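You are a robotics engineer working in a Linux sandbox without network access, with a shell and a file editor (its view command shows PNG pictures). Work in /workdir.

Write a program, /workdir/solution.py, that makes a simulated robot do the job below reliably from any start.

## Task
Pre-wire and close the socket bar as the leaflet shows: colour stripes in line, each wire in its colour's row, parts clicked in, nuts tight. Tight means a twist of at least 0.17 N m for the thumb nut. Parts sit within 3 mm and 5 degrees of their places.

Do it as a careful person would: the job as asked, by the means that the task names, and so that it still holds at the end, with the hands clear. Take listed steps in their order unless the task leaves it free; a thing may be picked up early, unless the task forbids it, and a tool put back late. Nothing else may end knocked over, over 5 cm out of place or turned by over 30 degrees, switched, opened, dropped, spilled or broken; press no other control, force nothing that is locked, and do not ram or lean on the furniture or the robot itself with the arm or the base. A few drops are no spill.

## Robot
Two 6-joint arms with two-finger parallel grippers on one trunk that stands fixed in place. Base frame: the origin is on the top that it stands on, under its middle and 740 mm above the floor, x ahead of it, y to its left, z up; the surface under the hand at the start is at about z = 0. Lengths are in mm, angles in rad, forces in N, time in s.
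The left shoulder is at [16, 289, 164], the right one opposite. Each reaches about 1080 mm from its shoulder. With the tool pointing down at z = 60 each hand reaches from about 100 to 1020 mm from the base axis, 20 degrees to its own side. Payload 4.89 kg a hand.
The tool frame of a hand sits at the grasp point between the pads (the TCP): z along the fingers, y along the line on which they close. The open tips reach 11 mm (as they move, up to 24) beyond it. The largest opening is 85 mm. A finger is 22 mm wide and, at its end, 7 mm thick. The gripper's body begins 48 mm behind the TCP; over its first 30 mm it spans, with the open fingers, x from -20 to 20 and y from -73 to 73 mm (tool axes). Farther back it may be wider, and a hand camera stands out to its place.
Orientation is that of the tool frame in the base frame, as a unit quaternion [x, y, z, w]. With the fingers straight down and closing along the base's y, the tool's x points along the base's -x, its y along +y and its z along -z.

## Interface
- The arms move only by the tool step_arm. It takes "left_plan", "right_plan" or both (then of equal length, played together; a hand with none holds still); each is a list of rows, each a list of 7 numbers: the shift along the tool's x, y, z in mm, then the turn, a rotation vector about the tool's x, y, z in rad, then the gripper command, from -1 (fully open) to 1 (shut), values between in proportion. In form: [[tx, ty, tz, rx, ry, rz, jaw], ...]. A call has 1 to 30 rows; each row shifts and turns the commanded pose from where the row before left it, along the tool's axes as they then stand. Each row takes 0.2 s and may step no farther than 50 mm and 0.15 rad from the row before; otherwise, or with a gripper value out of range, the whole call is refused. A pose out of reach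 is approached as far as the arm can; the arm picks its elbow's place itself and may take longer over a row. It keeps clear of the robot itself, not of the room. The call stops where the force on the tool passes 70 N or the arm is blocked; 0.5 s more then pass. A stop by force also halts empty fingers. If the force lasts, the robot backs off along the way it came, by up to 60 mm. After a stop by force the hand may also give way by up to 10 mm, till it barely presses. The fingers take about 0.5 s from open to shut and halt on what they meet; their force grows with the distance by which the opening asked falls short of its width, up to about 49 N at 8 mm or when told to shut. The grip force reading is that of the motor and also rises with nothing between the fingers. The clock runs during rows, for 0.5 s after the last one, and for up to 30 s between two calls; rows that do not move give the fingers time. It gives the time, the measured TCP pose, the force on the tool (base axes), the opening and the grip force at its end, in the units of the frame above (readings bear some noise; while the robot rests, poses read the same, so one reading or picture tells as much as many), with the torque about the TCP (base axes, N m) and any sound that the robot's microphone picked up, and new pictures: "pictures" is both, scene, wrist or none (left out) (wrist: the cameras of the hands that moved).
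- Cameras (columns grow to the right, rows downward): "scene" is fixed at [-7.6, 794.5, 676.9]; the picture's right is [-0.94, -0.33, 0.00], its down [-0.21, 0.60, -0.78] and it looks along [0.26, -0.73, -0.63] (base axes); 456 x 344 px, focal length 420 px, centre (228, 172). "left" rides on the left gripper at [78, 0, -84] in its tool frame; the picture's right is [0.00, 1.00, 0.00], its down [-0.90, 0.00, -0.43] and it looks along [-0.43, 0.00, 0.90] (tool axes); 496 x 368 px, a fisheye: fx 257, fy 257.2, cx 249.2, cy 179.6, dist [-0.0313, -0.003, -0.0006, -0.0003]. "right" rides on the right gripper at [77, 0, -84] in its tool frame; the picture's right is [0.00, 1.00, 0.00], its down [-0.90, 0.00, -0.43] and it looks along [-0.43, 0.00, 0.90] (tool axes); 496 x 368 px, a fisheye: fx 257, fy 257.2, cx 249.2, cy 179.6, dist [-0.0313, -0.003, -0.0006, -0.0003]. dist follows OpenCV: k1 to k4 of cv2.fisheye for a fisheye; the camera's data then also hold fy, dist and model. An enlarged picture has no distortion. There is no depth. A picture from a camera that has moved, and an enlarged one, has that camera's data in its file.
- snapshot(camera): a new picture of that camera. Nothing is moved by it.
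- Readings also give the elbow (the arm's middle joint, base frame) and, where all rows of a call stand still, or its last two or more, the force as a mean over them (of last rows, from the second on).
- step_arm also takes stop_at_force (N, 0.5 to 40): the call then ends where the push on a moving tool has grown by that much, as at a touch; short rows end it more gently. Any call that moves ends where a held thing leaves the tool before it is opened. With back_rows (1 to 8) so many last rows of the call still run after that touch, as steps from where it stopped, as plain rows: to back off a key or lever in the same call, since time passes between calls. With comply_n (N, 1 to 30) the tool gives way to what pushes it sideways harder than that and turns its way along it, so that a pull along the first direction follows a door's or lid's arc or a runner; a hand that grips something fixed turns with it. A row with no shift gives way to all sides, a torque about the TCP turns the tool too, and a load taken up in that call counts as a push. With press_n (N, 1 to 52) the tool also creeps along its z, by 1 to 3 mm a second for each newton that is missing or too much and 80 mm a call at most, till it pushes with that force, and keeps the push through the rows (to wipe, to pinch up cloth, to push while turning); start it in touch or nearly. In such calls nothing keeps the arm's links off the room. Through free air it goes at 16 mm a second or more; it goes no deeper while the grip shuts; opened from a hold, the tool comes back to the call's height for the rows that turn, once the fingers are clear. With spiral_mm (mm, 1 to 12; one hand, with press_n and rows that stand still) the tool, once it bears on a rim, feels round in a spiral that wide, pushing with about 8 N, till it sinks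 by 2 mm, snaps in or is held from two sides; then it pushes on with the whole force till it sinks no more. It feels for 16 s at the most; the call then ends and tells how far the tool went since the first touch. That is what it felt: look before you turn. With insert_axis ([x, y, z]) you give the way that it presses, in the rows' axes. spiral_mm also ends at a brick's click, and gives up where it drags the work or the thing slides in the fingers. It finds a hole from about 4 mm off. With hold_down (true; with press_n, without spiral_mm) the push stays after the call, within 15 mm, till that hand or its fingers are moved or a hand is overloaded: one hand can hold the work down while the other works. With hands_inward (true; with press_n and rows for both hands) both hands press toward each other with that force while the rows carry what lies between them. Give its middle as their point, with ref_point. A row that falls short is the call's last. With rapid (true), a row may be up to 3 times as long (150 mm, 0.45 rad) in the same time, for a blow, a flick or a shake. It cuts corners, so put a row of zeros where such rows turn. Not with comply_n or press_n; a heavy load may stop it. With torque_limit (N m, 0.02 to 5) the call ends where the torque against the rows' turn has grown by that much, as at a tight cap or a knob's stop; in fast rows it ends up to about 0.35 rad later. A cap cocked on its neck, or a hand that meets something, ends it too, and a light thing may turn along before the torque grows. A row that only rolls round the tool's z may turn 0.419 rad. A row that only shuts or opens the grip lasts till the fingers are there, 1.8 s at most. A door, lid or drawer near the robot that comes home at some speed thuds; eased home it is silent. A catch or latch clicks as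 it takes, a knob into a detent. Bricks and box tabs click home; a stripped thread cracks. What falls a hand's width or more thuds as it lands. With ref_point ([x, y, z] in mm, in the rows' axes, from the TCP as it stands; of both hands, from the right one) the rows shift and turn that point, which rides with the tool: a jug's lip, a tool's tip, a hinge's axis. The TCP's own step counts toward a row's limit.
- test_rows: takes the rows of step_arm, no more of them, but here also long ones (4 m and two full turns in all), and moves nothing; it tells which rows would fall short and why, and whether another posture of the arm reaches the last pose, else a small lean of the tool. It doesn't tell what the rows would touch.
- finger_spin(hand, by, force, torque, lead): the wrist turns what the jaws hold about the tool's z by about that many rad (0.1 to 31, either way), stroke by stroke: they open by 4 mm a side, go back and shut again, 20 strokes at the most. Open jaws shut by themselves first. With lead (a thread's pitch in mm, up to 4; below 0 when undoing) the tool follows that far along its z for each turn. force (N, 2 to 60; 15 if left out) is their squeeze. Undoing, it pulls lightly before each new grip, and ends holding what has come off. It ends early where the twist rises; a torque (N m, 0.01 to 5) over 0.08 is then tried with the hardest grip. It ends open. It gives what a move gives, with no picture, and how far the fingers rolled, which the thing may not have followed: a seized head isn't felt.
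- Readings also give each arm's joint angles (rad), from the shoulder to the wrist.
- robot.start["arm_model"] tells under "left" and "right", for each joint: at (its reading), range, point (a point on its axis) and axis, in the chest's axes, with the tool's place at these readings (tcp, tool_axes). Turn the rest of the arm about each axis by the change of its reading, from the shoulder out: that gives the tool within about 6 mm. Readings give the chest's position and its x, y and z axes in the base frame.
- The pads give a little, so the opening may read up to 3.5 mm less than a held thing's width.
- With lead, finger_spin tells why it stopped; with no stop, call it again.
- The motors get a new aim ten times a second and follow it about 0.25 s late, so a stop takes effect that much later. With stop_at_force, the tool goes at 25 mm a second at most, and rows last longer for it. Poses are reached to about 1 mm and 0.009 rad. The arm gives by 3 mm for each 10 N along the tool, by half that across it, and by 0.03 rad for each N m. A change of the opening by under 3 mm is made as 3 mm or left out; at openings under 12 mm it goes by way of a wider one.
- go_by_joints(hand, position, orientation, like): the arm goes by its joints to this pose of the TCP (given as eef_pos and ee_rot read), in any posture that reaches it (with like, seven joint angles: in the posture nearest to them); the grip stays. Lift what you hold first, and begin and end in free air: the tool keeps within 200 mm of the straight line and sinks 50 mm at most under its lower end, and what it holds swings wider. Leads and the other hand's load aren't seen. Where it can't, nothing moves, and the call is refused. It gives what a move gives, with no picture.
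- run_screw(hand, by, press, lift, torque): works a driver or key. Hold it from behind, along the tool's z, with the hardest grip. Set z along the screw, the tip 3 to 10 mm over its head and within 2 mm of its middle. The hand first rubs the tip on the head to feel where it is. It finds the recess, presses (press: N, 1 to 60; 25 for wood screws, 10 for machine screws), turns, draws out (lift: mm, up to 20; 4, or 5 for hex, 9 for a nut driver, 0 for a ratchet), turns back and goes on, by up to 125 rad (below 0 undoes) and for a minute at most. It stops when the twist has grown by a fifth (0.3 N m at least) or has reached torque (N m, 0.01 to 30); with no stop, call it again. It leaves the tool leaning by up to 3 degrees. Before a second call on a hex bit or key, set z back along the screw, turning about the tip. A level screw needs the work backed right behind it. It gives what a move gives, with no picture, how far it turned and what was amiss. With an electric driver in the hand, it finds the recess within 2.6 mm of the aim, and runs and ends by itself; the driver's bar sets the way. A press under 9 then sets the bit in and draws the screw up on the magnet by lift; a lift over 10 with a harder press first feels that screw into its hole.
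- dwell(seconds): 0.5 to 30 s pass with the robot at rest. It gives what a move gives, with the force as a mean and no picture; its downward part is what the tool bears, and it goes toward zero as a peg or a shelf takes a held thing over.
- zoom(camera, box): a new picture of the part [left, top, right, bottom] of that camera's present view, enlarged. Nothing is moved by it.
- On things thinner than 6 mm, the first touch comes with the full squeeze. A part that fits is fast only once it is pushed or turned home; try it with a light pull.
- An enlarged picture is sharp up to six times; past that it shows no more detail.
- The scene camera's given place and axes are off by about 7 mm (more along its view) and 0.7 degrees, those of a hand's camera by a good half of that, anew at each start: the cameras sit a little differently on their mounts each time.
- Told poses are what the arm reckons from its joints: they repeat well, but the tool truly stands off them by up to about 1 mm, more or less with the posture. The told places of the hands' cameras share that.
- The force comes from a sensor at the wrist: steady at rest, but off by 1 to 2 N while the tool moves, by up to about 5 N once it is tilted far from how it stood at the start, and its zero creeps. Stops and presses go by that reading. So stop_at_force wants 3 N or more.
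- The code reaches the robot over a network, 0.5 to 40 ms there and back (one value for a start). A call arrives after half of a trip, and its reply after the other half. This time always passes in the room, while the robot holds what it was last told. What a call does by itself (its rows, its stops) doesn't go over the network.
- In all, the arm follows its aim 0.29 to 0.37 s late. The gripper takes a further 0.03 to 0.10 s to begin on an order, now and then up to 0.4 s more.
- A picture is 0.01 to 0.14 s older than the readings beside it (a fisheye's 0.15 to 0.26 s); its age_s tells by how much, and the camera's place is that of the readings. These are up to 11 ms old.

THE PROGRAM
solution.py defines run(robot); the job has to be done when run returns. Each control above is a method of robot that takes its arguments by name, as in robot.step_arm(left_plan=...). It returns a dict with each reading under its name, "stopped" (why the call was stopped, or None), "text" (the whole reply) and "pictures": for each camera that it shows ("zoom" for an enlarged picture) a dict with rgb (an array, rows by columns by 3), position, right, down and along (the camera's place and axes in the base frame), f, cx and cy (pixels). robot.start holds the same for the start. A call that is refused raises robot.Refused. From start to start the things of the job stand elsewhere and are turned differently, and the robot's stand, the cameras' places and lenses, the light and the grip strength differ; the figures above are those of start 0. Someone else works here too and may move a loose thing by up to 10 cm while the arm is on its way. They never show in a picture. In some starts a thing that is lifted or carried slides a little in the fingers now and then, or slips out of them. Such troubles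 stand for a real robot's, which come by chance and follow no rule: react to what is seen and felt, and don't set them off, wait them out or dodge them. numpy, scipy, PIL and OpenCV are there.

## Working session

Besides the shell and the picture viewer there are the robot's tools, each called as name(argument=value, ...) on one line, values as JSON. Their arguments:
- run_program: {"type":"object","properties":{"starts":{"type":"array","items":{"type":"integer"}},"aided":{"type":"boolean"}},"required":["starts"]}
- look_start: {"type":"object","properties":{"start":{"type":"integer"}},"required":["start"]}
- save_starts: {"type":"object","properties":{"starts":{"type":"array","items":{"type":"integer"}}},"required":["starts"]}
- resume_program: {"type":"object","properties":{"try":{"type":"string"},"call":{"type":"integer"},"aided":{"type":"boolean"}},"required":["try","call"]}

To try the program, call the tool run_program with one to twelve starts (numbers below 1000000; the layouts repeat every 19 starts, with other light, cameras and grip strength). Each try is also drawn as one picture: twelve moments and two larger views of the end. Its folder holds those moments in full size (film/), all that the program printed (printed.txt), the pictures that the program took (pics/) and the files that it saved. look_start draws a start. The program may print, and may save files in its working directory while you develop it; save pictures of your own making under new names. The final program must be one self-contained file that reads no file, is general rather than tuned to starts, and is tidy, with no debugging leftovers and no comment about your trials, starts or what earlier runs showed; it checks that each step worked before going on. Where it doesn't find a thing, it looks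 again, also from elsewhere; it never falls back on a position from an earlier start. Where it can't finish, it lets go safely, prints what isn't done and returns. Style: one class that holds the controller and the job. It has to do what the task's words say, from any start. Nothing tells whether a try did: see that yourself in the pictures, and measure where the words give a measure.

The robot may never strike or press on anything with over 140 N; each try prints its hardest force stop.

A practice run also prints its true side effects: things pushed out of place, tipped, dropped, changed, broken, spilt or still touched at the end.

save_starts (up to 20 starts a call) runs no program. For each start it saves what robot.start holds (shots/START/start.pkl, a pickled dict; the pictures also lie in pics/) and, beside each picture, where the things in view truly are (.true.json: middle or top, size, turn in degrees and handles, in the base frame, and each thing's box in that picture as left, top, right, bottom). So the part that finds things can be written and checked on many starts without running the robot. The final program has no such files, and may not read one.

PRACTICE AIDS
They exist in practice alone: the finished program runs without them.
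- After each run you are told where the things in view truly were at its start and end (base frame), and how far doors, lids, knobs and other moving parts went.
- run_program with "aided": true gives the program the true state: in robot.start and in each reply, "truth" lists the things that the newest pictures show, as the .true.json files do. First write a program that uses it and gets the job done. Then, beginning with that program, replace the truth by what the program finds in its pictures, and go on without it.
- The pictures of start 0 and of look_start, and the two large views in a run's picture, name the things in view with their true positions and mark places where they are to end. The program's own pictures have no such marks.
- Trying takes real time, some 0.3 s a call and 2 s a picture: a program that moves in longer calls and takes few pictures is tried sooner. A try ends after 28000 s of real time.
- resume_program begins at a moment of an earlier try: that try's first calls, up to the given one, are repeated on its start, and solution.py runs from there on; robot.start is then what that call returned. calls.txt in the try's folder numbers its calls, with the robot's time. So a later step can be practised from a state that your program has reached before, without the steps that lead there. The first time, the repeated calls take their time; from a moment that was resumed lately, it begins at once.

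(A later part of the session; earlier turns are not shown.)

```bash
cd /workdir && cat src/b_parts.py
```

```text
# ---------------------------------------------------------------- the parts

@dataclass(eq=False)
class Grip:
    """A tool pose in a part's frame, and the part's width between the pads.

    A grip that isn't firm won't do for the seat; a shallow one wants the tips right on the floor.
    """
    tool: np.ndarray
    width: float
    cost: float
    firm: bool = True
    shallow: bool = False

    def rolled(self, roll):
        """The tool pose with the closing line tipped by roll; the squeeze sets a block square again."""
        pads = shift(z=tip_reach(self.width) - 6)
        return self.tool @ pads @ pose(rotvec=(roll, 0, 0)) @ inv(pads)


@dataclass(eq=False)
class Kind:
    """A sort of part.

    It has so many equal turns about z and may be laid on the faces that rests turn down. The points
    of hull span what has its shade. Its pose is uncertain by slack and is told by the ball focus. On
    the way to its seat it is sighted at the height hover, may touch from entry on, and has to go
    without force as far as home; then it is pushed with the forces of pushes till it clicks.
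    """
    name: str
    shade: str
    extent: np.ndarray
    hull: np.ndarray
    shape: Shape
    grips: list
    focus: tuple
    surround: float
    hover: float
    entry: float
    home: float
    pushes: tuple = (20, 30, 42)
    turns: int = 1
    slack: tuple = FREE
    rests: tuple = ((0, 0, 0),)

    @property
    def is_wire(self):
        return self.shade in ROWS

    def equal_poses(self, place):
        return [place @ upright((0, 0, 0), 2 * np.pi * i / self.turns) for i in range(self.turns)]

    def resting(self, place, yaw, rest):
        """Pose of the part as it lies with its middle over a point of the floor."""
        turned = pose(rotvec=rest)
        points = transform(turned, corners([self.extent]))
        return upright(place, yaw) @ shift(*-points.mean(0)[:2], -points[:, 2].min()) @ turned


@dataclass(eq=False)
class Part:
    """A part, with the close views that have measured it where it lies and the grips tried on it."""
    kind: Kind
    pose: np.ndarray
    views: tuple = ()
    tried: tuple = ()

    @property
    def racked(self):
        return self.kind.is_wire and tilt_of(self.pose) < 0.2 and self.pose[2, 3] < PLATE_TOP - 5

    @property
    def middle(self):
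        return transform(self.pose, self.kind.extent.mean(0))


def grips(centre, width, yaws, depths, offsets=(0,), cost=0.0, firm=True):
    """Grips from all sides round a closing line through centre; the tips pass it by a depth."""
    leans = np.r_[-0.13, 0.13, np.radians(np.arange(-180, 180, 15))]
    return [Grip(pointing_down(centre, yaw, lean) @ shift(offset, 0, depth - tip_reach(width)), width,
                 cost + depths.index(depth) + 0.1 * abs(offset), firm)
            for yaw, lean, depth, offset in product(yaws, leans, depths, offsets)]


def shallow_grips(height, width, yaws, leans):
    """Grips on a lying wire: only the pads' end or, with the fingers leaning, a corner passes its axis."""
    options = []
    for yaw, side, lean in product(yaws, (1, -1), np.radians(leans)):
        tool = pointing_down((0, 0, 0), yaw, side * (np.pi / 2 - lean))
        corner = transform(tool, (11 * side * np.sign(lean), 0, tip_reach(width)))
        place = transform(upright((0, 0, height), yaw), (-0.4 * side, 0, 0))
        options.append(Grip(shift(*(place - corner)) @ tool, width, 4 + 2 * (lean != 0), shallow=True))
    return options


def ring(radius, heights, count=12):
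    return np.vstack([circle(0, 0, z, radius, count)[:, :3] for z in heights])


def link_outline():
    straight, bend = HOLE_X - BEND_RADIUS, LINK_HEIGHT - BEND_RADIUS
    parts = [line((-straight, 0, LINK_HEIGHT), (straight, 0, LINK_HEIGHT), WIRE_RADIUS, 0.7)]
    angle = np.linspace(0.1, np.pi / 2 - 0.1, 8)
    sin, cos, zero = np.sin(angle), np.cos(angle), np.zeros(8)
    for s in (1, -1):
        parts += [line((s * HOLE_X, 0, CORE_LENGTH + 1.5), (s * HOLE_X, 0, bend), WIRE_RADIUS),
                  circle(s * HOLE_X, 0, CORE_LENGTH, WIRE_RADIUS, 20)]
        parts += [np.c_[s * (straight + BEND_RADIUS * sin), zero, bend + BEND_RADIUS * cos,
                        s * cos, zero, -sin, zero + r] for r in (WIRE_RADIUS, -WIRE_RADIUS)]
    return np.vstack(parts)


def link_kind(colour):
    outline = link_outline()
    legs = np.array([box((x - 1.1, x + 1.1), 1.1, (CORE_LENGTH, 16)) for x in (HOLE_X, -HOLE_X)])
    options = (grips((0, 0, 24), 3.3, ALONG, (7.7,), (3.5, -3.5)) +
               grips((0, 0, 20), 27.3, ACROSS, (7, 3.7), (0, 4, -4), cost=5) +
               shallow_grips(22.5, 27.3, ACROSS, (38, 45, 52)) + shallow_grips(18, 27.3, ACROSS, (0,)))
    options += [replace(grip, tool=shift(x) @ grip.tool, firm=False)
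                for grip in shallow_grips(13, 3.3, ACROSS, (0,)) for x in (HOLE_X, -HOLE_X)]
    return Kind(f"{colour} link", colour, box(13.65, WIRE_RADIUS, (0, 30.35)), outline[outline[:, 6] > 0][::2, :3],
                Shape(outline, legs, colour), options, ((0, 0, 18), 24), surround=32, hover=35, entry=14, home=4,
                pushes=(20, 27), turns=2, slack=(3, 3, 0.5, 0.1, 0.005, 0.03),
                rests=((np.pi / 2, 0, 0), (-np.pi / 2, 0, 0)))


def tail_kind(colour):
    outline = np.vstack([line((0, 0, CORE_LENGTH + 1.5), (0, 0, 64), WIRE_RADIUS),
                         circle(0, 0, CORE_LENGTH, WIRE_RADIUS, 30)])
    shape = Shape(outline, np.array([box(1.1, 1.1, (CORE_LENGTH, 16))]), colour)
    options = (grips((0, 0, 60), 3.3, np.arange(8) * np.pi / 4, (15,), (0, 5, -5)) +
               grips((0, 0, 60), 3.3, ACROSS, (6,), np.arange(-8, 9, 2), cost=8) +
               shallow_grips(58, 3.3, ALONG, (38, 45, 52)) + shallow_grips(40, 3.3, ALONG, (0,)))
    hull = np.outer(np.r_[10, 10, 10:66:4, 66, 66], (0, 0, 1))
    return Kind(f"{colour} tail", colour, box(WIRE_RADIUS, WIRE_RADIUS, (0, 75)), hull, shape, options,
                ((0, 0, 35), 32), surround=32, hover=35, entry=14, home=4, pushes=(20, 27), turns=8,
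                slack=(3, 3, 0.5, 0.1, 0.1, 0), rests=((0, np.pi / 2, 0),))


def module_kind(name, shade):
    outline = np.vstack([rectangle(0, y, 0, 15, 7) for y in ROWS.values()] +
                        [circle(x, y, 0, 3.05) for y in ROWS.values() for x in (HOLE_X, -HOLE_X)])
    options = grips((0, 0, -9), 45, ALONG + ACROSS, (2.5, 0))
    for yaw in ALONG + ACROSS:
        options += grips((16 * np.cos(yaw), 16 * np.sin(yaw), -9), 45, (yaw, yaw + np.pi), (2.5,), cost=4, firm=False)
    sides = tuple(np.pi / 2 * np.array([(0, 0, 0), (1, 0, 0), (-1, 0, 0), (0, 1, 0), (0, -1, 0), (0, 2, 0)]))
    shape = Shape(outline, np.array([box(22, 22, (-26, -0.5))]))
    return Kind(name, shade, box(22.5, 22.5, (-26, 0)), corners([box(22, 22, (-25.5, -0.5))]), shape,
                options, ((0, 0, 0), 34), surround=65, hover=45, entry=14, home=10.7, rests=sides)


def cover_kind():
    outline = np.vstack([rectangle(TAILS_X, 0, -0.7, 13.6, 43.5), rectangle(LABEL_X, 0, 0, 70, 30, gap=2),
                         rectangle(0, 0, -1, 272, 58, corner=6, gap=2.5)] +
                        [circle(x, 0, 0, 4.3, 24) for x in STUDS_X])
    options = (grips((22, 0, -15), 58, (np.pi,), (9,)) + grips((22, 0, -15), 58, (0,), (9,), cost=6) +
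               grips((0, 0, -15), 58, ALONG, (9,), (60, -60), firm=False))
    return Kind("back cover", "white", box(136, 29, (-41, 0)), corners([box(134, 27, (-40, -1))]), Shape(outline),
                options, ((70, 0, 0), 80), surround=130, hover=95, entry=90, home=4, pushes=())


def bush_kind():
    outline = np.vstack([rounded(-1.3, 19, 49.6, 4.4), rounded(-9, 19, 49.6, 4.4), rounded(-12.6, 13, 43, 1.5),
                         rounded(-1.3, 5.9, 35.5, 2.95), rounded(-12.4, 5.9, 35.5, 2.95)])
    shape = Shape(outline, np.array([box(9.4, 22.5, (-8.8, -1.5)), box(7.3, 24.7, (-8.8, -1.5)),
                                     box(6.2, 21, (-12.2, -9))]))
    options = grips((0, 0, -5), 19, ACROSS, (3.5, 0)) + grips((0, 0, -5), 50, ALONG, (3.5, 0, -1.5), cost=2)
    hull = corners([box(9.3, 21, (-9, -1.3)), box(5.5, 24.6, (-9, -1.3)), box(6, 20, (-12.7, -0.3))])
    return Kind("cable bush", "black", box(9.5, 25.1, (-13, 0)), hull, shape, options, ((0, 0, -4), 36),
                surround=38, hover=52, entry=45, home=4, pushes=(), turns=2, slack=(20, 20, 2, 0.1, 0.1, 0.5),
                rests=((0, 0, 0), (0, np.pi / 2, 0), (0, -np.pi / 2, 0), (0, np.pi, 0)))


def nut_kind():
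    outline = np.vstack([circle(0, 0, -0.5, 12.2, 60), circle(0, 0, -11, 12.2, 60), circle(0, 0, -15, 7, 36),
                         circle(0, 0, -0.3, 3.25, 30), circle(0, 0, -15, 3.25, 20),
                         line((0, 0, -10), (0, 0, -1), 12.2), line((0, 0, -14.5), (0, 0, -11.5), 7, 0.5)])
    body = np.array([box(radius * np.cos(a), radius * np.sin(a), heights) for a in np.linspace(0.2, 1.37, 5)
                     for radius, heights in ((11.8, (-10.8, -0.7)), (6.6, (-14.8, -11)))])
    options = grips((0, 0, -5.5), 24.8, np.arange(8) * np.pi / 4, (6, 2, -1.3))
    return Kind("thumb nut", "black", box(12.4, 12.4, (-15, 0)), ring(12, (-10.8, -0.3)), Shape(outline, body),
                options, ((0, 0, -6), 24), surround=22, hover=42, entry=20, home=10, pushes=(), turns=8,
                slack=(5, 5, 2, 0.1, 0.1, 0), rests=((0, 0, 0), (0, np.pi / 2, 0), (0, np.pi, 0)))


ALONG, ACROSS = (0.0, np.pi), (np.pi / 2, -np.pi / 2)
ROLLS = (0, 0.12, -0.12, 0.24, -0.24)
MODULES = SWITCH, SOCKET = module_kind("switch module", "black"), module_kind("socket module", "white")
LINKS = {colour: link_kind(colour) for colour in ROWS}
TAILS = {colour: tail_kind(colour) for colour in ROWS}
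COVER, BUSH, NUT = cover_kind(), bush_kind(), nut_kind()

PATCHES = Shape(np.vstack([rectangle(PATCH_X, y, 0, 14, 9) for y in ROWS.values()]))
PLATE = Shape(np.vstack([PATCHES.outline, rectangle(0, 0, 0, 271.4, 57.2, 4, 3),
                         rectangle(0, 0, 0, 191.2, 46.2, 3, 3)]))
TAIL_ENDS = Shape(np.vstack([part for y in ROWS.values() for part in (
    line((TAILS_X, y, 47), (TAILS_X, y, 69), WIRE_RADIUS), line((TAILS_X, y, 73), (TAILS_X, y, 79), CORE_RADIUS))]))
STUDS = Shape(np.vstack([part for x in STUDS_X for part in (
    line((x, 0, 43), (x, 0, STUD_HEIGHT - 2), 3.0, 0.5), circle(x, 0, STUD_HEIGHT, 2.0, 24))]))

# The work board and what stands behind it, in the bar's frame.
TABLE = box(900, 900, (-100, -PLATE_TOP))
MAT = box(380, (-195, 105), (-PLATE_TOP, MAT_TOP))
JIG = box(150, 41.5, (MAT_TOP, -3))
RACK = box((-365, -176), (-42, 83), (MAT_TOP, RACK_TOP))
FRAME = box(136, 29, (MAT_TOP, 0))
LEAFLET = (pose((20, LEAFLET_Y, -PLATE_TOP), (0.464, 0, 0)), box(240, (-80, 0), (0, 296)))
FIXTURES = [(np.eye(4), each) for each in (TABLE, MAT, JIG, RACK, FRAME)] + [LEAFLET]
FIXTURES += [(shift(x), box(3, 3, (0, STUD_HEIGHT))) for x in STUDS_X]

# The leaflet's steps. A link is held best flat between the pads, which takes free rows beside its
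# seat, so the middle row comes last.
STEPS = [(SWITCH if x == WINDOWS_X[0] else SOCKET, shift(x, 0, MODULE_TOP)) for x in WINDOWS_X]
STEPS += [(LINKS[colour], shift(x, ROWS[colour], MODULE_TOP - HOLE_DEPTH))
          for colour, x in product(("red", "blue", "green"), LINKS_X)]
STEPS += [(TAILS[colour], shift(TAILS_X, y, MODULE_TOP - HOLE_DEPTH)) for colour, y in ROWS.items()]
STEPS += [(COVER, shift(z=COVER_TOP)), (BUSH, shift(TAILS_X, 0, BUSH_TOP))]
STEPS += [(NUT, shift(x, 0, NUT_TOP)) for x in STUDS_X]


class Obstacles:
    """Boxes, each with its pose, that the gripper has to keep clear of."""

    def __init__(self, solids):
        self.inverses = np.array([inv(frame) for frame, _ in solids])
        self.boxes = np.array([each for _, each in solids])
        self.points = np.vstack([transform(frame, edge_points(each)) for frame, each in solids])

    def gap(self, tool, boxes):
        points = transform(tool, corners(boxes))
        points = points @ self.inverses[:, :3, :3].transpose(0, 2, 1) + self.inverses[:, None, :3, 3]
        near = self.points[norm(self.points - tool[:3, 3], axis=1) < 170]
        return min(least_gap(self.boxes, points), least_gap(boxes, transform(inv(tool), near)))


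# ---------------------------------------------------------------- telling parts in a picture

def floor_at(bar, point):
    """The point of the table, mat, jig or rack that lies under a point."""
    x, y, _ = transform(inv(bar), point)
    tops = [each[1, 2] for each in (MAT, JIG, RACK) if np.all((each[0, :2] < (x, y)) & ((x, y) < each[1, :2]))]
    return transform(bar, (x, y, max(tops, default=-PLATE_TOP)))


def tones(image):
    """Brightness, greenness and warmth, each against that of the mat."""
    values = np.log(cv2.blur(image, (3, 3)) + 8) @ np.array([[1, 1, 1], [-1.5, 3, -1.5], [3, 0, -3]]).T / 3
    mat = values[(values[..., 1] > 0.1) & (values[..., 2] < -0.1)]
    return np.moveaxis(values - (np.median(mat, 0) if len(mat) > 200 else (4.6, 0.17, -0.33)), -1, 0)


def spots(view, plane, radius, masks, smallest, largest):
    """Middle, direction and area of the whole patches on a plane that masks picks by their tones."""
    cell = max(0.4, pixel_size(view, plane[:3, 3]))
    image, grid = rectify(view, plane, (radius, radius), cell)
    disc = cv2.getStructuringElement(cv2.MORPH_ELLIPSE, (int(7 / cell) | 1,) * 2)
    unseen = np.pad(image[1:-1, 1:-1, 0] == 0, 1, constant_values=True).astype(np.uint8)
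    for mask in masks(*tones(image)):
        mask = cv2.morphologyEx(binary_fill_holes(mask & ~unseen).astype(np.uint8), cv2.MORPH_OPEN, disc)
        for cells in blobs(mask | cv2.dilate(unseen, disc), grid, smallest, largest):
            points = transform(plane, cells)
            x, y = np.linalg.eigh(np.cov(points[:, :2].T))[1][:, 1]
            yield points.mean(0), np.arctan2(y, x), len(cells) * cell ** 2


def find_stripes(view, plane, radius, cell):
    """Poses on a plane of every red, green and blue triple of stripes or patches."""
    image, grid = rectify(view, plane, (radius, radius), cell)
    reds, blues = ([cells.mean(0) for cells in blobs(colour_strength(image, c) > 0.9, grid, 30, 260)]
                   for c in ("red", "blue"))
    found = []
    for red, blue in product(reds, blues):
        middle, across = (red + blue) / 2, red - blue
        between = sample(view["rgb"], project(view, transform(plane, [[middle]])))
        if 22 < norm(across) < 38 and colour_strength(between, "green").item() > 0.5:
            found.append(plane @ upright(middle, np.arctan2(-across[0], across[1])))
    return found


def find_plate(view, point, radius):
    """Pose of the frame's plate, whose patches are sought around a point, or None."""
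    fits = [fit([view], PLATE, patches @ shift(-PATCH_X), LEVEL, (4.0, 2.0, 1.0))
            for patches in find_stripes(view, shift(*point), radius, 0.8)]
    return max([(None, 0.55), *fits], key=lambda result: result[1])[0]


def refine(views, kind, guess, reach=3.0, level=False):
    """Pose and share of a part that lies near guess; it is set level if it is nearly so."""
    finest = max(0.6, pixel_size(views[0], guess[:3, 3]))
    reaches, focus = np.geomspace(reach, finest, 4), shift(*kind.focus[0])
    if tilt_of(guess) > 0.2:
        return fit(views, kind.shape, guess, (2, 2, 2, 0.1, 0.1, 0.1 * (kind.turns < 8)), reaches, focus)
    if kind.is_wire:
        return fit(views, kind.shape, guess, kind.slack, reaches)
    if not level:
        guess, share = fit(views, kind.shape, guess, kind.slack, reaches, focus)
        if tilt_of(guess) > 0.08:
            return guess, share
    guess = upright((guess @ focus)[:3, 3], yaw_of(guess)) @ inv(focus)
    return fit(views, kind.shape, guess, (*kind.slack[:3], 0, 0, kind.slack[5]), reaches[0 if level else 2:], focus)


def beside(guess, radius):
    """A pose, and six more in a ring around it."""
    return [guess] + [shift(radius * np.cos(a), radius * np.sin(a)) @ guess for a in np.arange(6) * np.pi / 3]


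def leaning(guess, angle):
    """A pose, and six more that lean away from it."""
    return [guess] + [guess @ pose(rotvec=angle * each) for each in circle(0, 0, 0, 1, 6)[:, 3:6]]


def best_fit(attempt, guesses, enough=0.82):
    """The best pose and share that attempt gives for the guesses, of which the first is the likeliest."""
    best = attempt(guesses[0])
    bound = best[1] + 0.08
    for guess in guesses[1:]:
        if best[1] < enough:
            result = attempt(guess)
            if result[1] > max(bound, best[1]):
                best = result
    return best


def find_modules(view, ground, radius):
    for guess in find_stripes(view, ground @ shift(z=24), radius, 0.7):
        body = transform(guess, [[(x, y, 0) for x in (-19, 0, 19) for y in (-7.5, 7.5)]])
        bright = tones(view["rgb"].astype(np.float32))[0].astype(np.float32)
        yield Part(SWITCH if np.median(sample(bright, project(view, body))) < 0.2 else SOCKET, guess)


def find_cover(view, ground, radius):
    """The cover is told by its white label on a grey body, and its direction by the dark slot."""
    def white(bright, _, warm):
        return [(bright > level) & (warm < 0.45) for level in (0.5, 0.6, 0.7)]

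    def tone(guess, xs):
        points = transform(guess, [[(x, y, 0) for x in xs for y in (-13, -8, 8, 13)]])
        return np.median(sample(toned, project(view, points)), 1)[0]

    toned = np.dstack(tones(view["rgb"].astype(np.float32))).astype(np.float32)
    for middle, yaw, _ in spots(view, ground @ shift(z=COVER_TOP), radius, white, 1500, 2700):
        for guess in (upright(middle, yaw + turn) @ shift(-LABEL_X) for turn in ALONG):
            near, far, slot = tone(guess, (35, 60, 105)), tone(guess, (-70, -90)), tone(guess, (TAILS_X,))
            grey = min(near[0], far[0]) > 0.2 and max(near[1], far[1]) < -0.06 and np.abs(near - far).max() < 0.3
            if grey and slot[0] < near[0] - 0.4 and in_sight(view, transform(guess, [(TAILS_X + 10, 0, 0)])).all():
                found, share = fit([view], COVER.shape, guess, LEVEL, (4.0, 2.0, 1.0), shift(LABEL_X))
                if share > 0.5:
                    yield Part(COVER, found)


def find_black_parts(view, ground, radius):
    def black(bright, green, warm):
        return [(bright < -0.1) & (green < -0.075) & (warm < 0.55)]

    for middle, yaw, area in spots(view, ground @ shift(z=9), radius, black, 180, 1700):
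        kind = NUT if area < 800 else BUSH
        yield Part(kind, kind.resting(middle - (0, 0, 9), yaw + np.pi / 2, kind.rests[0]))


def wire_tint(view, colour):
    """How much each pixel stands out from its surroundings in a wire's colour."""
    cell = pixel_size(view, view["point"])
    tint = np.clip(colour_strength(cv2.GaussianBlur(view["rgb"], (0, 0), max(0.8, 0.45 / cell)), colour), 0, 2)
    return np.minimum(cv2.morphologyEx(tint, cv2.MORPH_TOPHAT, np.ones((int(9 / cell) | 1,) * 2, np.uint8)), 1.2)


def find_standing_wires(views, bar):
    """The wires that stand in the rack."""
    xs, ys = (np.arange(*span) for span in RACK.T[:2])
    feet = np.stack(np.meshgrid(xs, ys, [RACK_TOP - CORE_LENGTH]), -1)[:, :, 0]
    link = [(x, 0, LINK_HEIGHT) for x in (-7, -2, 2, 7)] + [(x, 0, z) for x in (-HOLE_X, HOLE_X) for z in (14, 21)]
    tail = [(0, 0, z) for z in range(13, 65, 7)]
    leans = list(product(np.linspace(-0.07, 0.07, 5), np.linspace(-0.07, 0.07, 5), [0]))
    found = []
    for colour in ROWS:
        tints = [wire_tint(view, colour) for view in views]
        for kind, spine, turns, count in ((LINKS[colour], link, leans[2::5], 3), (TAILS[colour], tail, leans, 1)):
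            scores = np.array([np.min([
                np.mean([sample(tint, project(view, transform(bar, feet + point)))
                         for point in transform(pose(rotvec=lean), spine)], 0)
                for view, tint in zip(views, tints)], 0) for lean in turns])
            for _ in range(count):
                for part in found:
                    scores[:, norm(transform(bar, feet) - part.pose[:3, 3], axis=2) < 28] = 0
                lean, row, column = np.unravel_index(scores.argmax(), scores.shape)
                if scores.max() > 0.42:
                    guess = bar @ pose(feet[row, column], turns[lean])
                    found.append(Part(kind, refine(views, kind, guess, 2.0)[0]))
    return found


def find_lean(views, kind, place):
    """Pose of a wire whose tips are at a place, from which it may lean."""
    leans = np.array(list(product(np.linspace(-0.15, 0.15, 61), np.linspace(-0.15, 0.15, 61), [0])))
    points, scores = transform(place, kind.hull + kind.hull[:, 2:] * leans[:, None]), 0
    for view in views:
        tints = sample(wire_tint(view, kind.shade), project(view, points))
        scores += tints[:, in_sight(view, transform(place, kind.hull))].sum(1)
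    x, y, _ = leans[scores >= 0.8 * scores.max()].mean(0)
    return place @ pose(rotvec=(-y, x, 0))


# ---------------------------------------------------------------- parts that may lie in any way

def shade_masks(view, shade):
    """The pixels that surely have a part's shade, and those that may have it in poor light."""
    if shade in ROWS:
        return [wire_tint(view, shade) > level for level in (0.7, 0.5)]
    bright, green, warm = tones(view["rgb"].astype(np.float32))
    grey = (green < -0.075) & (warm < 0.55)
    if shade == "black":
        masks = grey & (bright < -0.05), grey & (bright < 0.2) | (bright < -0.7)
    else:
        masks = grey & (bright > 0.55) & (warm < 0.41), grey & (bright > -0.4)
    return [binary_fill_holes(mask) for mask in masks]


def find_strays(view, kind, alike, others):
    """The pixels of each patch that may be a part, the nearest to the view's aim first.

    What the solids alike cover is left out. A patch is given with and without what the others cover.
    """
    fingers = [(tool, each) for tool, boxes in view["solids"][:1] for each in boxes]
    free = shade_masks(view, kind.shade)[0] & ~covered_by(view, alike + fingers)
    cell, pixels = pixel_size(view, view["point"]), np.dstack(np.indices(free.shape)[::-1])
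    disc = cv2.getStructuringElement(cv2.MORPH_ELLIPSE, (int(7 / cell) | 1,) * 2)
    face, found = np.prod(np.sort(np.ptp(kind.extent, axis=0))[1:]) / cell ** 2, []
    for handicap, mask in ((0, free & ~covered_by(view, others)), (10, free)):
        mask = cv2.morphologyEx(mask.astype(np.uint8), cv2.MORPH_CLOSE if kind.is_wire else cv2.MORPH_OPEN, disc)
        found += [(cell * norm(patch.mean(0) - project(view, view["point"])) + handicap, patch)
                  for patch in blobs(mask, pixels, (0.06 if kind.is_wire else 0.2) * face, 2.5 * face)]
    return [patch for _, patch in sorted(found, key=lambda each: each[0])]


def misfit_of(views, kind, alike=(), others=()):
    """A function that tells for stacks of hull points how far they lie off a part's shade in the
    views, and how far the nearest stray patch juts out beyond them. The shade counts for less where
    a solid alike accounts for it, and its lack where another one may hide the part."""
    def away(mask):
        return cv2.distanceTransform((~mask).astype(np.uint8), cv2.DIST_L2, 5)

    directions, fields = circle(0, 0, 0, 1)[:, :2].T, []
    for view in views:
        mask, cell = shade_masks(view, kind.shade)[1], pixel_size(view, view["point"])
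        field = np.minimum(cell * away(mask & ~covered_by(view, alike)), cell * away(mask) + 0.8)
        field = np.minimum(field, np.where(covered_by(view, others), 2.5, 99)).astype(np.float32)
        spans = [(patch @ directions).max(0) for patch in find_strays(view, kind, list(alike), others)]
        fields.append((view, cell, np.log1p(field) - np.float32(np.log(100)), spans[0] if spans else -np.inf))

    def misfit(points):
        off = jutting = 0
        for view, cell, field, span in fields:
            pixels = project(view, points)
            off += sample(field, pixels).mean(-1) + np.log(100)
            beyond = cell * (span - (pixels @ directions).max(-2)) - (2 if kind.is_wire else 0.7)
            jutting += np.log1p(np.maximum(beyond, 0)).mean(-1)
        return np.array([off, jutting]) / len(views)

    return misfit


def find_module_tops(views, kind, point):
    """Rough poses of the modules near a point whose stripes two views show at the same place."""
    pairs = []
    for ground in (shift(*point) @ shift(z=z) for z in range(-30, 12, 4)):
        seen = [[part.pose for part in find_modules(view, ground, 45) if part.kind is kind] for view in views]
        pairs += [(distance(a, b), a) for first, second in combinations(seen, 2) for a, b in product(first, second)]
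    return [top for apart, top in sorted(pairs, key=lambda pair: pair[0]) if apart < 5]


def search_pose(misfit, kind, centre):
    """The pose of a part near centre with the least misfit, climbed to from many turns."""
    random, middle = np.random.default_rng(0), kind.hull.mean(0)
    turns = Rotation.random(400, random_state=0).as_matrix()
    places, costs = np.tile(centre, (400, 1)), np.full(400, np.inf)
    for count, spread in enumerate(np.geomspace(10, 0.15, 240)):
        scale = spread * random.random((400, 1))
        spin = scale * random.normal(size=(400, 3)) / norm(kind.hull - middle, axis=1).max()
        new_turns = Rotation.from_rotvec(spin).as_matrix() @ turns
        new_places = places + scale * random.normal(size=(400, 3))
        new_costs = misfit((kind.hull - middle) @ new_turns.transpose(0, 2, 1) + new_places[:, None]).sum(0)
        better = new_costs < costs
        turns[better], places[better], costs[better] = new_turns[better], new_places[better], new_costs[better]
        if count % 40 == 39:
            kept = np.tile(costs.argsort()[:100], 4)
            turns, places, costs = turns[kept], places[kept], costs[kept]
    found = shift(*places[0])
    found[:3, :3] = turns[0]
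    return found @ shift(*-middle), costs[0]


def settle_pose(views, kind, rough):
    """Pose and share of a part whose hull lies at rough; its marks tell which way round it is."""
    middle = shift(*kind.hull.mean(0))
    turns = [(0, 0, 0)] if kind in LINKS.values() else [(0, 0, 0), (np.pi, 0, 0)]
    turns += [(0, np.pi, 0), (0, 0, np.pi)] if kind is COVER else []
    guesses = [rough @ middle @ pose(rotvec=turn) @ inv(middle) for turn in turns]
    if kind.turns == 8:
        guesses = [guess @ upright((0, 0, 0), np.arctan2(guess[2, 1], guess[2, 0])) for guess in guesses]
    if kind in MODULES:
        marked = [face for guess, view in product(guesses, views) if transform(inv(guess), view["pose"][:3, 3])[2] > 40
                  for face in find_stripes(view, guess, 30, 0.5)]
        if not marked:
            return min(guesses, key=lambda guess: max(transform(inv(guess), view["pose"][:3, 3])[2]
                                                      for view in views)), 0.0
        guesses = marked[:1]
    if kind in TAILS.values():
        guesses = [max(guesses, key=lambda guess: guess[2, 2])]
    found, share = max((refine(views, kind, guess) for guess in guesses), key=lambda result: result[1])
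    if share > 0.75 or kind.is_wire:
        return found, share
    nudges = np.random.default_rng(0).normal(size=(40, 2, 3)) * [[4], [0.2]]
    return best_fit(lambda guess: refine(views, kind, guess),
                    [found] + [guess @ pose(*nudge) for nudge, guess in product(nudges, guesses)], 0.75)
```

```bash
cd /workdir && sed -n 1,140p src/a_geom.py; cat dev/job.py; cat dev/t8.py; cat dev/t10.py
```

```text
"""Assembles the socket bar: modules, link wires, tail wires, back cover, cable bush, thumb nuts.

Lengths are in mm and poses are 4x4 matrices. Every part has its x axis along the bar, toward the
end with the colour patches, and its z axis up; the red row then lies at +y. The origin of a wire
is at its lower tips, that of any other part in the middle of its top face.
"""
from contextlib import suppress
from dataclasses import dataclass, replace
from itertools import combinations, product

import cv2
import numpy as np
from numpy.linalg import inv, norm
from scipy.ndimage import binary_fill_holes
from scipy.optimize import least_squares
from scipy.spatial.transform import Rotation

HANDS = ("left", "right")
OTHER = {"left": "right", "right": "left"}
SIDE = {"left": -1, "right": 1}
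WRIST_OFFSET = 134.0
CARRY_HEIGHT = 60.0
STIFFNESS = 3.0
OUTWARD_GIVE = 0.045
TURN_GIVE = 0.03
FINGER_ROOM = 11.0
PICK_HOVER = 55.0
NUT_TORQUE = 0.25
ROWS = {"green": 0.0, "red": 15.0, "blue": -15.0}
PLATE_TOP = 20.5
MAT_TOP = -12.5
RACK_TOP = -2.5
LEAFLET_Y = -215.0
PATCH_X = 105.5
WINDOWS_X = (72.0, 24.0, -24.0, -72.0)
LINKS_X = (48.0, 0.0, -48.0)
TAILS_X = 84.0
LABEL_X = -20.0
STUDS_X = (-122.0, 122.0)
SURVEY_X = (400, 250, 80, -90, -260)
STUD_HEIGHT = 53.2
MODULE_TOP = 14.4
COVER_TOP = 41.0
BUSH_TOP = 51.6
NUT_TOP = 56.0
HOLE_X = 12.0
HOLE_DEPTH = 9.5
WIRE_RADIUS = 1.65
CORE_RADIUS = 0.87
CORE_LENGTH = 10.0
LINK_HEIGHT = 28.7
BEND_RADIUS = 5.0
# Turn against the bar, pitch, distance and sideways offset of the views that calibrate a camera.
CALIBRATION_VIEWS = ((-1.6, 0.0, 280, 0), (-1.3, 0.5, 215, -70), (-0.6, -0.15, 215, 0),
                     (0.0, 0.45, 300, -90), (0.6, -0.15, 215, 0), (1.3, 0.5, 215, 70),
                     (1.8, 0.1, 230, 70))


# ---------------------------------------------------------------- geometry

def pose(position=(0, 0, 0), rotvec=(0, 0, 0)):
    result = np.eye(4)
    result[:3, :3] = cv2.Rodrigues(np.array(rotvec, float))[0]
    result[:3, 3] = position
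    return result


def shift(x=0.0, y=0.0, z=0.0):
    return pose((x, y, z))


def upright(position, yaw):
    return pose(position, (0, 0, yaw))


def pointing_down(position, yaw=0.0, pitch=0.0):
    """Tool pose with the fingers down; its camera stands behind it, as seen along yaw."""
    return upright(position, yaw) @ pose(rotvec=(0, np.pi + pitch, 0))


def transform(frame, points):
    return np.asarray(points, float) @ frame[:3, :3].T + frame[:3, 3]


def rotvec_of(frame):
    return Rotation.from_matrix(frame[:3, :3]).as_rotvec()


def yaw_of(frame):
    return np.arctan2(frame[1, 0], frame[0, 0])


def heading_of(tool):
    """The yaw of pointing_down that leads to a tool pose."""
    return np.arctan2(-tool[0, 1], tool[1, 1])


def tilt_of(frame):
    return np.arccos(np.clip(frame[2, 2], -1, 1))


def distance(first, second):
    return norm(first[:3, 3] - second[:3, 3])


def angle_between(first, second):
    return norm(rotvec_of(inv(first) @ second))


def interpolate(start, path, step, turn):
    """Poses from start straight through those of path, no farther apart than a step and a turn."""
    poses = [start]
    for goal in path:
        here = poses[-1]
        way, spin = goal[:3, 3] - here[:3, 3], rotvec_of(inv(here) @ goal)
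        count = int(max(norm(way) / step, norm(spin) / turn)) + 1
        poses += [shift(*(part * way)) @ here @ pose(rotvec=part * spin) for part in np.linspace(0, 1, count + 1)[1:]]
    return poses


def wrap(angle):
    return (angle + np.pi) % (2 * np.pi) - np.pi


def unit(vectors):
    return vectors / norm(vectors, axis=-1, keepdims=True)


# ---------------------------------------------------------------- boxes
# A box is its lowest and its highest corner; a solid is a pose with a stack of boxes in it.

def box(x, y, z):
    """Each axis is given as a range or as a half width."""
    return np.array([(-span, span) if np.isscalar(span) else span for span in (x, y, z)], float).T


def corners(boxes):
    return np.array([corner for each in boxes for corner in product(*each.T)])


"""offline access to the job class"""
import sys,glob; sys.path.insert(0,'dev')
from sv import *
exec(''.join(open(f).read() for f in sorted(glob.glob('src/[c-y]_*.py'))))
class Off(SocketBarJob):
    def __init__(s,bar,quiet=True):
        s.bar=bar; s.loose=[]; s.fitted=[]; s.held=None; s.hand='right'; s.quiet=quiet
        s.base={'left':np.array([60.,420]),'right':np.array([60.,-420])}
    def say(s,*a):
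        if not s.quiet: print(*[desc(x) if isinstance(x,np.ndarray) and x.shape==(4,4) else x for x in a])
    def save(s): pass
def survey_views(r):
    """(wide views, rack views) of the first survey"""
    ns=nums(r); V=[L(r,n) for n in ns[15:24]]
    V=[v for v in V if v['hand']=='right']; out=[];rack=[]
    for v in V:
        p=transform(inv(v['bar']),v['point'])
        if abs(p[2]-15)<.5 and len(rack)<2: rack.append(v)
        elif abs(p[2])<.5 and abs(p[1])>5 and not rack: out.append(v)
    return out,rack
import re
KIND={k.name:k for k,_ in STEPS}
def exams(r):
    """(kind, views' numbers, point, step) of each examine in a run"""
    out=[];ns=[];step=0
    for l in open(rd(r)+'/log.txt'):
        m=re.match(r'\s+view (\d+)',l)
        if m: ns.append(int(m[1]))
        if '=====' in l: step=int(l.split()[1])
        m=re.match(r'\s+examine (\w+ \w+) .*from \[(.*)\]',l)
        if m: out.append((KIND[m[1]],ns[-3:],np.array(m[2].split(),float),step))
    return out
def overlay(v,kind,T=None):
    im=v['rgb'][:,:,::-1].copy(); M=shade_masks(v,kind.shade)
    for m,c in zip(M[::-1],((0,200,255),(0,255,0))): im[cv2.morphologyEx(m.astype(np.uint8),cv2.MORPH_GRADIENT,np.ones((2,2),np.uint8))>0]=c
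    if T is not None:
        for p in project(v,transform(T,kind.hull)): cv2.circle(im,tuple(int(x) for x in p),3,(255,0,255),-1)
    return im
def state(r,n=10**9):
    """offline job as saved last before call n"""
    f=open(rd(r)+'/states.pkl','rb'); j=Off(None)
    while True:
        try: m,d=pickle.load(f)
        except EOFError: break
        if m>n: break
        j.__dict__.update(d)
    j.loose=[Part(KIND[k],T) for k,T in j.loose]; j.fitted=[Part(KIND[k],T) for k,T in j.fitted]; j.slots=[Part(KIND[k],T) for k,T in j.__dict__.get('slots_',[])]; return j
COL=[(0,170,0),(0,0,255),(255,0,0),(0,160,255),(200,0,200),(120,120,120),(0,0,0),(200,200,0)]
def scatter(x,y,c,title,S=430):
    im=np.full((S,S,3),255,np.uint8); x=np.array(x,float); y=np.array(y,float)
    f=lambda a,v:30+(S-40)*(v-a.min())/np.ptp(a)
    for v in np.arange(-1000,1000,50):
        if x.min()<v<x.max(): cv2.line(im,(int(f(x,v)),0),(int(f(x,v)),S),(230,230,230)); cv2.putText(im,str(v),(int(f(x,v))-10,S-4),0,.35,(0,0,0))
        if y.min()<v<y.max(): cv2.line(im,(0,S-int(f(y,v))),(S,S-int(f(y,v))),(230,230,230)); cv2.putText(im,str(v),(0,S-int(f(y,v))),0,.35,(0,0,0))
    for a,b,k in zip(x,y,c): cv2.circle(im,(int(f(x,a)),S-int(f(y,b))),2,COL[k],-1)
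    cv2.putText(im,title,(35,14),0,.5,(0,0,0)); return im
def parse(l):
    m=re.search(r'\[([^\]]*?)\] r\[(.*?)\] yaw (\S+)',l)
    return upright(np.array(m[1].split(),float),np.radians(float(m[3])))@pose(rotvec=(*np.radians(np.array(m[2].split(),float)),0))
def events(r,*words):
    """(step, last view, word, line)"""
    n=step=0
    for l in open(rd(r)+'/log.txt'):
        m=re.match(r'\s+view (\d+)',l)
        if m: n=int(m[1])
        if '=====' in l: step=int(l.split()[1])
        w=l.split()[0] if l.strip() else ''
        if w in words: yield step,n,w,l
def runs_of(*ns): return [f'{n}.{s}' for n in ns for s in sorted(int(f.split('start')[1]) for f in glob.glob(f'runs/{n:03d}_*'))]

class Dropper(Dbg):
    DROP=(4,7,8,11,13,14,15)
    dropped=-1
    def move(s,*path,**k):
        n=len(s.fitted)
        if s.held and k.get('step')==30 and n in s.DROP and s.dropped<n:
            s.dropped=n
            rng=np.random.default_rng(int(abs(s.bar[0,3])*1000)+n)
            P=interpolate(s.aim[s.hand],path,30,.14); P=P[1:2+int(rng.random()*(len(P)-3))]
            super().move(*P,step=31,turn=.15)
            s.lost=transform(s.tool(),s.held.middle); s.held=None
            super().move(opening=min(85,s.width()+12)); s.say('NOTE dropped at',s.lost)
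            raise Retry('dropped on purpose')
        return super().move(*path,**k)
def run(robot):
    j=Dropper(Spy(robot))
    try: j.run()
    except Exception: j.say(traceback.format_exc()); print(traceback.format_exc()[-600:])
def run(robot):
  j=Dbg.restore(robot,'55.224',638)
  j.take_over('left')
  yaw=yaw_of(j.bar)+np.pi
  for half in (19,16.5,15,13.5,12,10.5,9.5,8.5,7.5):
    top=transform(j.bar,(20,-29-half,COVER_TOP+tip_reach(0)))
    tool=pointing_down(top,yaw)
    if half==19: j.travel(shift(z=40)@tool,opening=0)
    j.move(shift(z=4)@tool,step=8,rest=2); j.move(shift(z=4)@tool,rest=2)
    j.move(shift(z=-24)@tool,step=0.8,stop_at_force=3)
    p=transform(inv(j.bar),j.tool()[:3,3])
    print('gap',half,'y',round(-29-p[1],1),'depth',round(-(j.tool()-tool)[2,3],1),j.force(),bool(j.state['stopped']))
  j.move(shift(z=60)@tool)
  for o in (0,3.3,8,0,7,0,6.5,0):
    t=j.state['time']; j.move(opening=o); print(o,j.width(),round(j.state['time']-t,2))
```

```bash
cd /workdir && python3 dev/ws.py 57 2>&1 | cut -c1-260 | head -70
```

```text
057 240 9 a sp
057 242 4 f sp
057 242 5 f sp
057 242 6 f sp
057 243 5 f sp
057 243 10 a TURN nogrip FAILED
057 244 6 f h(z3,p0,t-0)
057 244 7 a sp
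057 245 8 a h(z1,p-0,t-13) set-1 a
057 245 9 a TURN s h(z-0,p5,t-0) set9 norack s set0 s DROP s DROP nogrip a
057 245 10 nogrip FAILED
057 246 5 f sp
057 246 8 a sp
057 247 9 a sp
057 249 5 f sp
057 249 9 a TURN s h(z1,p-3,t-0) set-0 a
057 249 10 a TURN s h(z1,p-3,t-0) set10 a gone a gone a gone FAILED
057 257 8 a sp
12 runs
```

```bash
cd /workdir && python3 dev/an.py 57.245 200 90 | tail -75; echo; python3 dev/an.py 57.249 200 60 | tail -50
```

```text
## 245 layout 17
  0/82 plan switch module right last False cost 5.15 w 45 lean 0.0 0.0 roll 0 
  8/291 held [-0.02 -0.17 0.65] r[ 0.13 -0.22] yaw -12.60 0.95
  8/293 held [-0.07 0.12 0.59] r[0.02 0.06] yaw -2.15 1.0
  9/334 RETRY the red link has turned in the fingers
  9/343 strays [277.69 303.52 9.95]
  9/352 examine red link [277.49 326.31 10.31] r[90.19 0.06] yaw -0.10 misfit 0.04 share 0.98 from [277.69 303.52 9.95]
  9/352 plan red link right last False cost 22.25 w 27.3 lean 0.67 0.91 roll 0 
  9/360 floor [ 0.47 -0.54 -2.38]
  9/365 held [-0.16 0.03 -0.26] r[-0.01 4.78] yaw -0.10 1.0
  9/368 RETRY the red link does not go into the rack
  9/370 #370 601s step r [267.8, 330.1, 132.3] y-0.9 t57.2 F[-3.0, -3.5, 2.1] o27.6 g45.5 right hand out of reach, approached as far as the arm can: row 27 (row 27: the arm would meet the other arm; short by 
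  9/373 #373 609s step r [267.6, 330.3, 130.9] y-0.9 t57.2 F[-2.9, -4.0, 2.2] o35.2 g0.1 heard: thud
  9/377 strays [256.66 237.51 9.95]
  9/386 examine red link [243.77 256.73 9.99] r[-89.94 0.01] yaw -144.66 misfit 0.04 share 0.99 from [256.66 237.51 9.95]
  9/386 plan red link right last False cost 29.5 w 27.3 lean 0.0 0.0 roll 0 
  9/393 floor [ 0.29 0.09 -2.35]
  9/406 plan red link right last False cost 21.45 w 27.3 lean 0.67 0.91 roll 0 
  9/417 examine red link [293.91 330.9 10.45] r[-90.5 -0.01] yaw 89.67 misfit 0.05 share 0.99 from [278.73 330.61 10.28]
  9/421 plan red link right last False cost 21.44 w 27.3 lean 0.67 0.91 roll 0 
  9/428 floor [-0.32 0.41 -2.35]
  9/431 #431 710s step r [273.9, 209.7, 128.1] y179.9 t14.9 F[-1.6, -0.4, 0.8] o0.0 g35.3 stopped in row 7 (right hand): the held thing left the tool; the commanded pose is now the measured one heard: thud
  9/431 RETRY the red link slipped out of the fingers
  9/436 strays [207.93 236.2 19.45]
  9/445 examine red link [200.56 215.41 9.7 ] r[-90.17 0.34] yaw -10.94 misfit 0.0 share 0.97 from [207.93 236.2 19.45]
  9/446 plan red link right last False cost 20.45 w 27.3 lean 0.79 0.79 roll 0 
  9/453 floor [-0.2 -0.1 -1.69]
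  9/456 #456 760s step r [259.2, -132.1, 75.0] y-0.1 t45.1 F[-2.8, -2.9, 1.5] o0.0 g36.8 stopped in row 22 (right hand): the held thing left the tool; the commanded pose is now the measured one
  9/456 RETRY the red link slipped out of the fingers
  9/461 strays
  9/464 strays [403.6 -98.92 19.95]
  9/474 examine red link [410.54 -74.39 9.78] r[88.96 0.17] yaw -15.44 misfit 0.06 share 0.92 from [403.6 -98.92 19.95]
  9/474 RETRY the red link can't be gripped where it lies
  10/507 examine red link [410.53 -74.18 9.9 ] r[89.34 0.32] yaw -15.25 misfit 0.1 share 0.91 from [406.51 -89.01 10.06]
  10/507 RETRY the red link can't be gripped where it lies
  10/519 examine red link [410.72 -74.2 10.07] r[89.79 0.02] yaw -15.56 misfit 0.09 share 0.91 from [406.54 -88.82 10.07]
  10/519 RETRY the red link can't be gripped where it lies
  10/531 examine red link [410.81 -74.13 10.21] r[90.4 0.15] yaw -15.57 misfit 0.09 share 0.89 from [406.65 -88.81 10.13]
  10/531 RETRY the red link can't be gripped where it lies
  10/543 examine red link [410.81 -74.24 9.97] r[-90.1 -0.06] yaw 164.45 misfit 0.09 share 0.92 from [406.73 -88.74 10.11]
  10/543 RETRY the red link can't be gripped where it lies
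  10/555 examine red link [410.79 -74.4 9.78] r[89.3 -0.07] yaw -15.34 misfit 0.09 share 0.9 from [406.74 -88.86 9.94]
  10/555 RETRY the red link can't be gripped where it lies
  10/567 examine red link [410.82 -74.28 9.85] r[-89.13 -0.21] yaw 164.48 misfit 0.09 share 0.92 from [406.78 -89.03 9.97]
  10/567 RETRY the red link can't be gripped where it lies
  10/579 examine red link [410.73 -74.33 9.82] r[89.23 0.38] yaw -15.44 misfit 0.1 share 0.91 from [406.77 -88.9 10.08]
  10/579 RETRY the red link can't be gripped where it lies
  10/591 examine red link [410.7 -74.25 10.04] r[89.21 0.15] yaw -15.37 misfit 0.09 share 0.92 from [406.69 -88.95 10.02]
  10/591 RETRY the red link can't be gripped where it lies
  10/603 examine red link [410.71 -74.3 10.05] r[89.97 0.22] yaw -15.45 misfit 0.08 share 0.92 from [406.68 -88.88 10.25]
  10/603 RETRY the red link can't be gripped where it lies
  10/615 examine red link [410.85 -74.32 9.78] r[89.39 0.24] yaw -15.60 misfit 0.09 share 0.91 from [406.67 -88.93 10.06]
  10/615 RETRY the red link can't be gripped where it lies
  10/627 examine red link [410.56 -74.33 9.23] r[88.41 -0.07] yaw -15.07 misfit 0.1 share 0.89 from [406.78 -88.94 9.94]
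  10/627 RETRY the red link can't be gripped where it lies
  10/639 examine red link [410.77 -74.41 9.97] r[89.44 0.32] yaw -15.45 misfit 0.09 share 0.91 from [406.62 -88.97 9.65]
  10/639 RETRY the red link can't be gripped where it lies
  10/651 examine red link [410.77 -74.21 9.76] r[89.21 -0.05] yaw -15.42 misfit 0.1 share 0.91 from [406.73 -89.04 10.11]
  10/651 RETRY the red link can't be gripped where it lies
  10/663 examine red link [410.6 -74.28 9.46] r[88.7 -0.24] yaw -15.27 misfit 0.12 share 0.88 from [406.74 -88.84 9.97]
  10/663 RETRY the red link can't be gripped where it lies
  10/663 STOPPED the red link could not be fitted

## 249 layout 2
  spirals 1
  1/99 plan socket module right last False cost 8.69 w 45 lean 0.26 0.26 roll 0 
  1/104 inspect socket module [183.16 413.02 28.87] r[0. 0.] yaw -170.13 0.43 d 4.98
  1/113 examine socket module [184.21 412.83 32.21] r[15.26 -3.64] yaw -166.92 misfit -1 share 1.0 from [182.64 415.95 11.88]
  1/114 plan socket module right last False cost 9.57 w 45 lean 0.32 0.26 roll 0.24 
  1/124 held [-0.03 0.02 0.27] r[0.02 0.04] yaw -0.05 0.28
  1/134 inspect socket module [ 390.88 -241. 34.75] r[0. 0.] yaw 0.62 0.37 d 13.24
  1/143 examine socket module [ 367.2 -241.13 34.49] r[0. 0.] yaw 0.61 misfit -1 share 0.86 from [ 389.38 -240.7 34.9 ]
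  1/157 held [ 0.12 -0.02 2.75] r[-0.01 0.05] yaw 0.10 0.98
  9/341 RETRY the red link has turned in the fingers
  9/350 strays [218.36 272.61 10.56]
  9/359 examine red link [195.87 274.81 9.88] r[90.01 0.01] yaw 85.74 misfit 0.03 share 0.97 from [218.36 272.61 10.56]
  9/359 plan red link left last False cost 20.44 w 27.3 lean 0.91 0.66 roll 0 
  9/366 floor [ 0.29 0.06 -1.8 ]
  9/370 held [-0.08 0.09 0.86] r[-0.02 -2.63] yaw -0.08 0.99
  10/416 RETRY the red link has turned in the fingers
  10/425 strays [250.75 271.4 10.54]
  10/434 examine red link [228.27 271.66 9.95] r[89.71 0.16] yaw 89.63 misfit 0.03 share 0.89 from [250.75 271.4 10.54]
  10/436 plan red link left last False cost 20.49 w 27.3 lean 0.9 0.66 roll 0 
  10/442 floor [ 0.51 -0.2 -2.02]
  10/446 held [-0.1 -0.09 0.61] r[ 0.03 -3.17] yaw -0.04 0.96
  10/461 locate red link [ 233.71 -236.03 8.07] r[ 2.35 -0.02] yaw 91.38 0.21 d 0.57 misfit 1.24
  10/467 RETRY the red link is not where it was
  10/500 inspect red link [ 236.11 -235.55 8.96] r[-7. 0.11] yaw 91.02 0.47 d 4.79
  10/506 RETRY the red link is not where it was
  10/537 inspect red link [ 230.39 -238.29 8.85] r[ 8.14 -0.18] yaw 91.94 0.49 d 2.02
  10/543 RETRY the red link is not where it was
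  10/551 inspect red link [ 233.73 -237.16 8.86] r[ 0.59 -0.04] yaw 91.19 0.54 d 4.81
  10/557 RETRY the red link is not where it was
  10/565 inspect red link [ 235.84 -235.06 8.68] r[-3.32 -0.02] yaw 93.12 0.57 d 7.2
  10/569 locate red link [ 236.02 -234.93 8.66] r[-3.87 0.04] yaw 93.96 0.13 d 0.22 misfit 1.35
  10/575 RETRY the red link is not where it was
  10/588 inspect red link [ 232.44 -233.03 9.05] r[-8.17 -0.13] yaw 89.27 0.39 d 1.48
  10/594 RETRY the red link is not where it was
  10/631 inspect red link [ 235.54 -235.53 9.05] r[-6.13 0.02] yaw 90.31 0.49 d 5.81
  10/637 RETRY the red link is not where it was
  10/668 inspect red link [ 231.66 -232.67 8.8 ] r[ 4.31 -0.01] yaw 90.49 0.35 d 4.95
  10/674 RETRY the red link is not where it was
  10/684 inspect red link [ 236.01 -235.84 8.87] r[-7.53 0.16] yaw 91.22 0.47 d 4.57
  10/690 RETRY the red link is not where it was
  10/721 inspect red link [ 233.64 -237.49 8.92] r[ 1.42 -0.04] yaw 91.55 0.58 d 4.06
  10/725 locate red link [ 234.17 -236.98 8.89] r[ 0.26 -0.05] yaw 92.12 0.15 d 0.74 misfit 1.18
  10/731 RETRY the red link is not where it was
  10/747 inspect red link [ 236.04 -235.67 9.08] r[-6.89 0.1 ] yaw 91.03 0.49 d 6.41
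  10/753 RETRY the red link is not where it was
  10/784 inspect red link [ 233.41 -232.99 8.9 ] r[0.88 0.01] yaw 90.26 0.36 d 4.08
  10/790 RETRY the red link is not where it was
  10/790 STOPPED the red link could not be fitted
```

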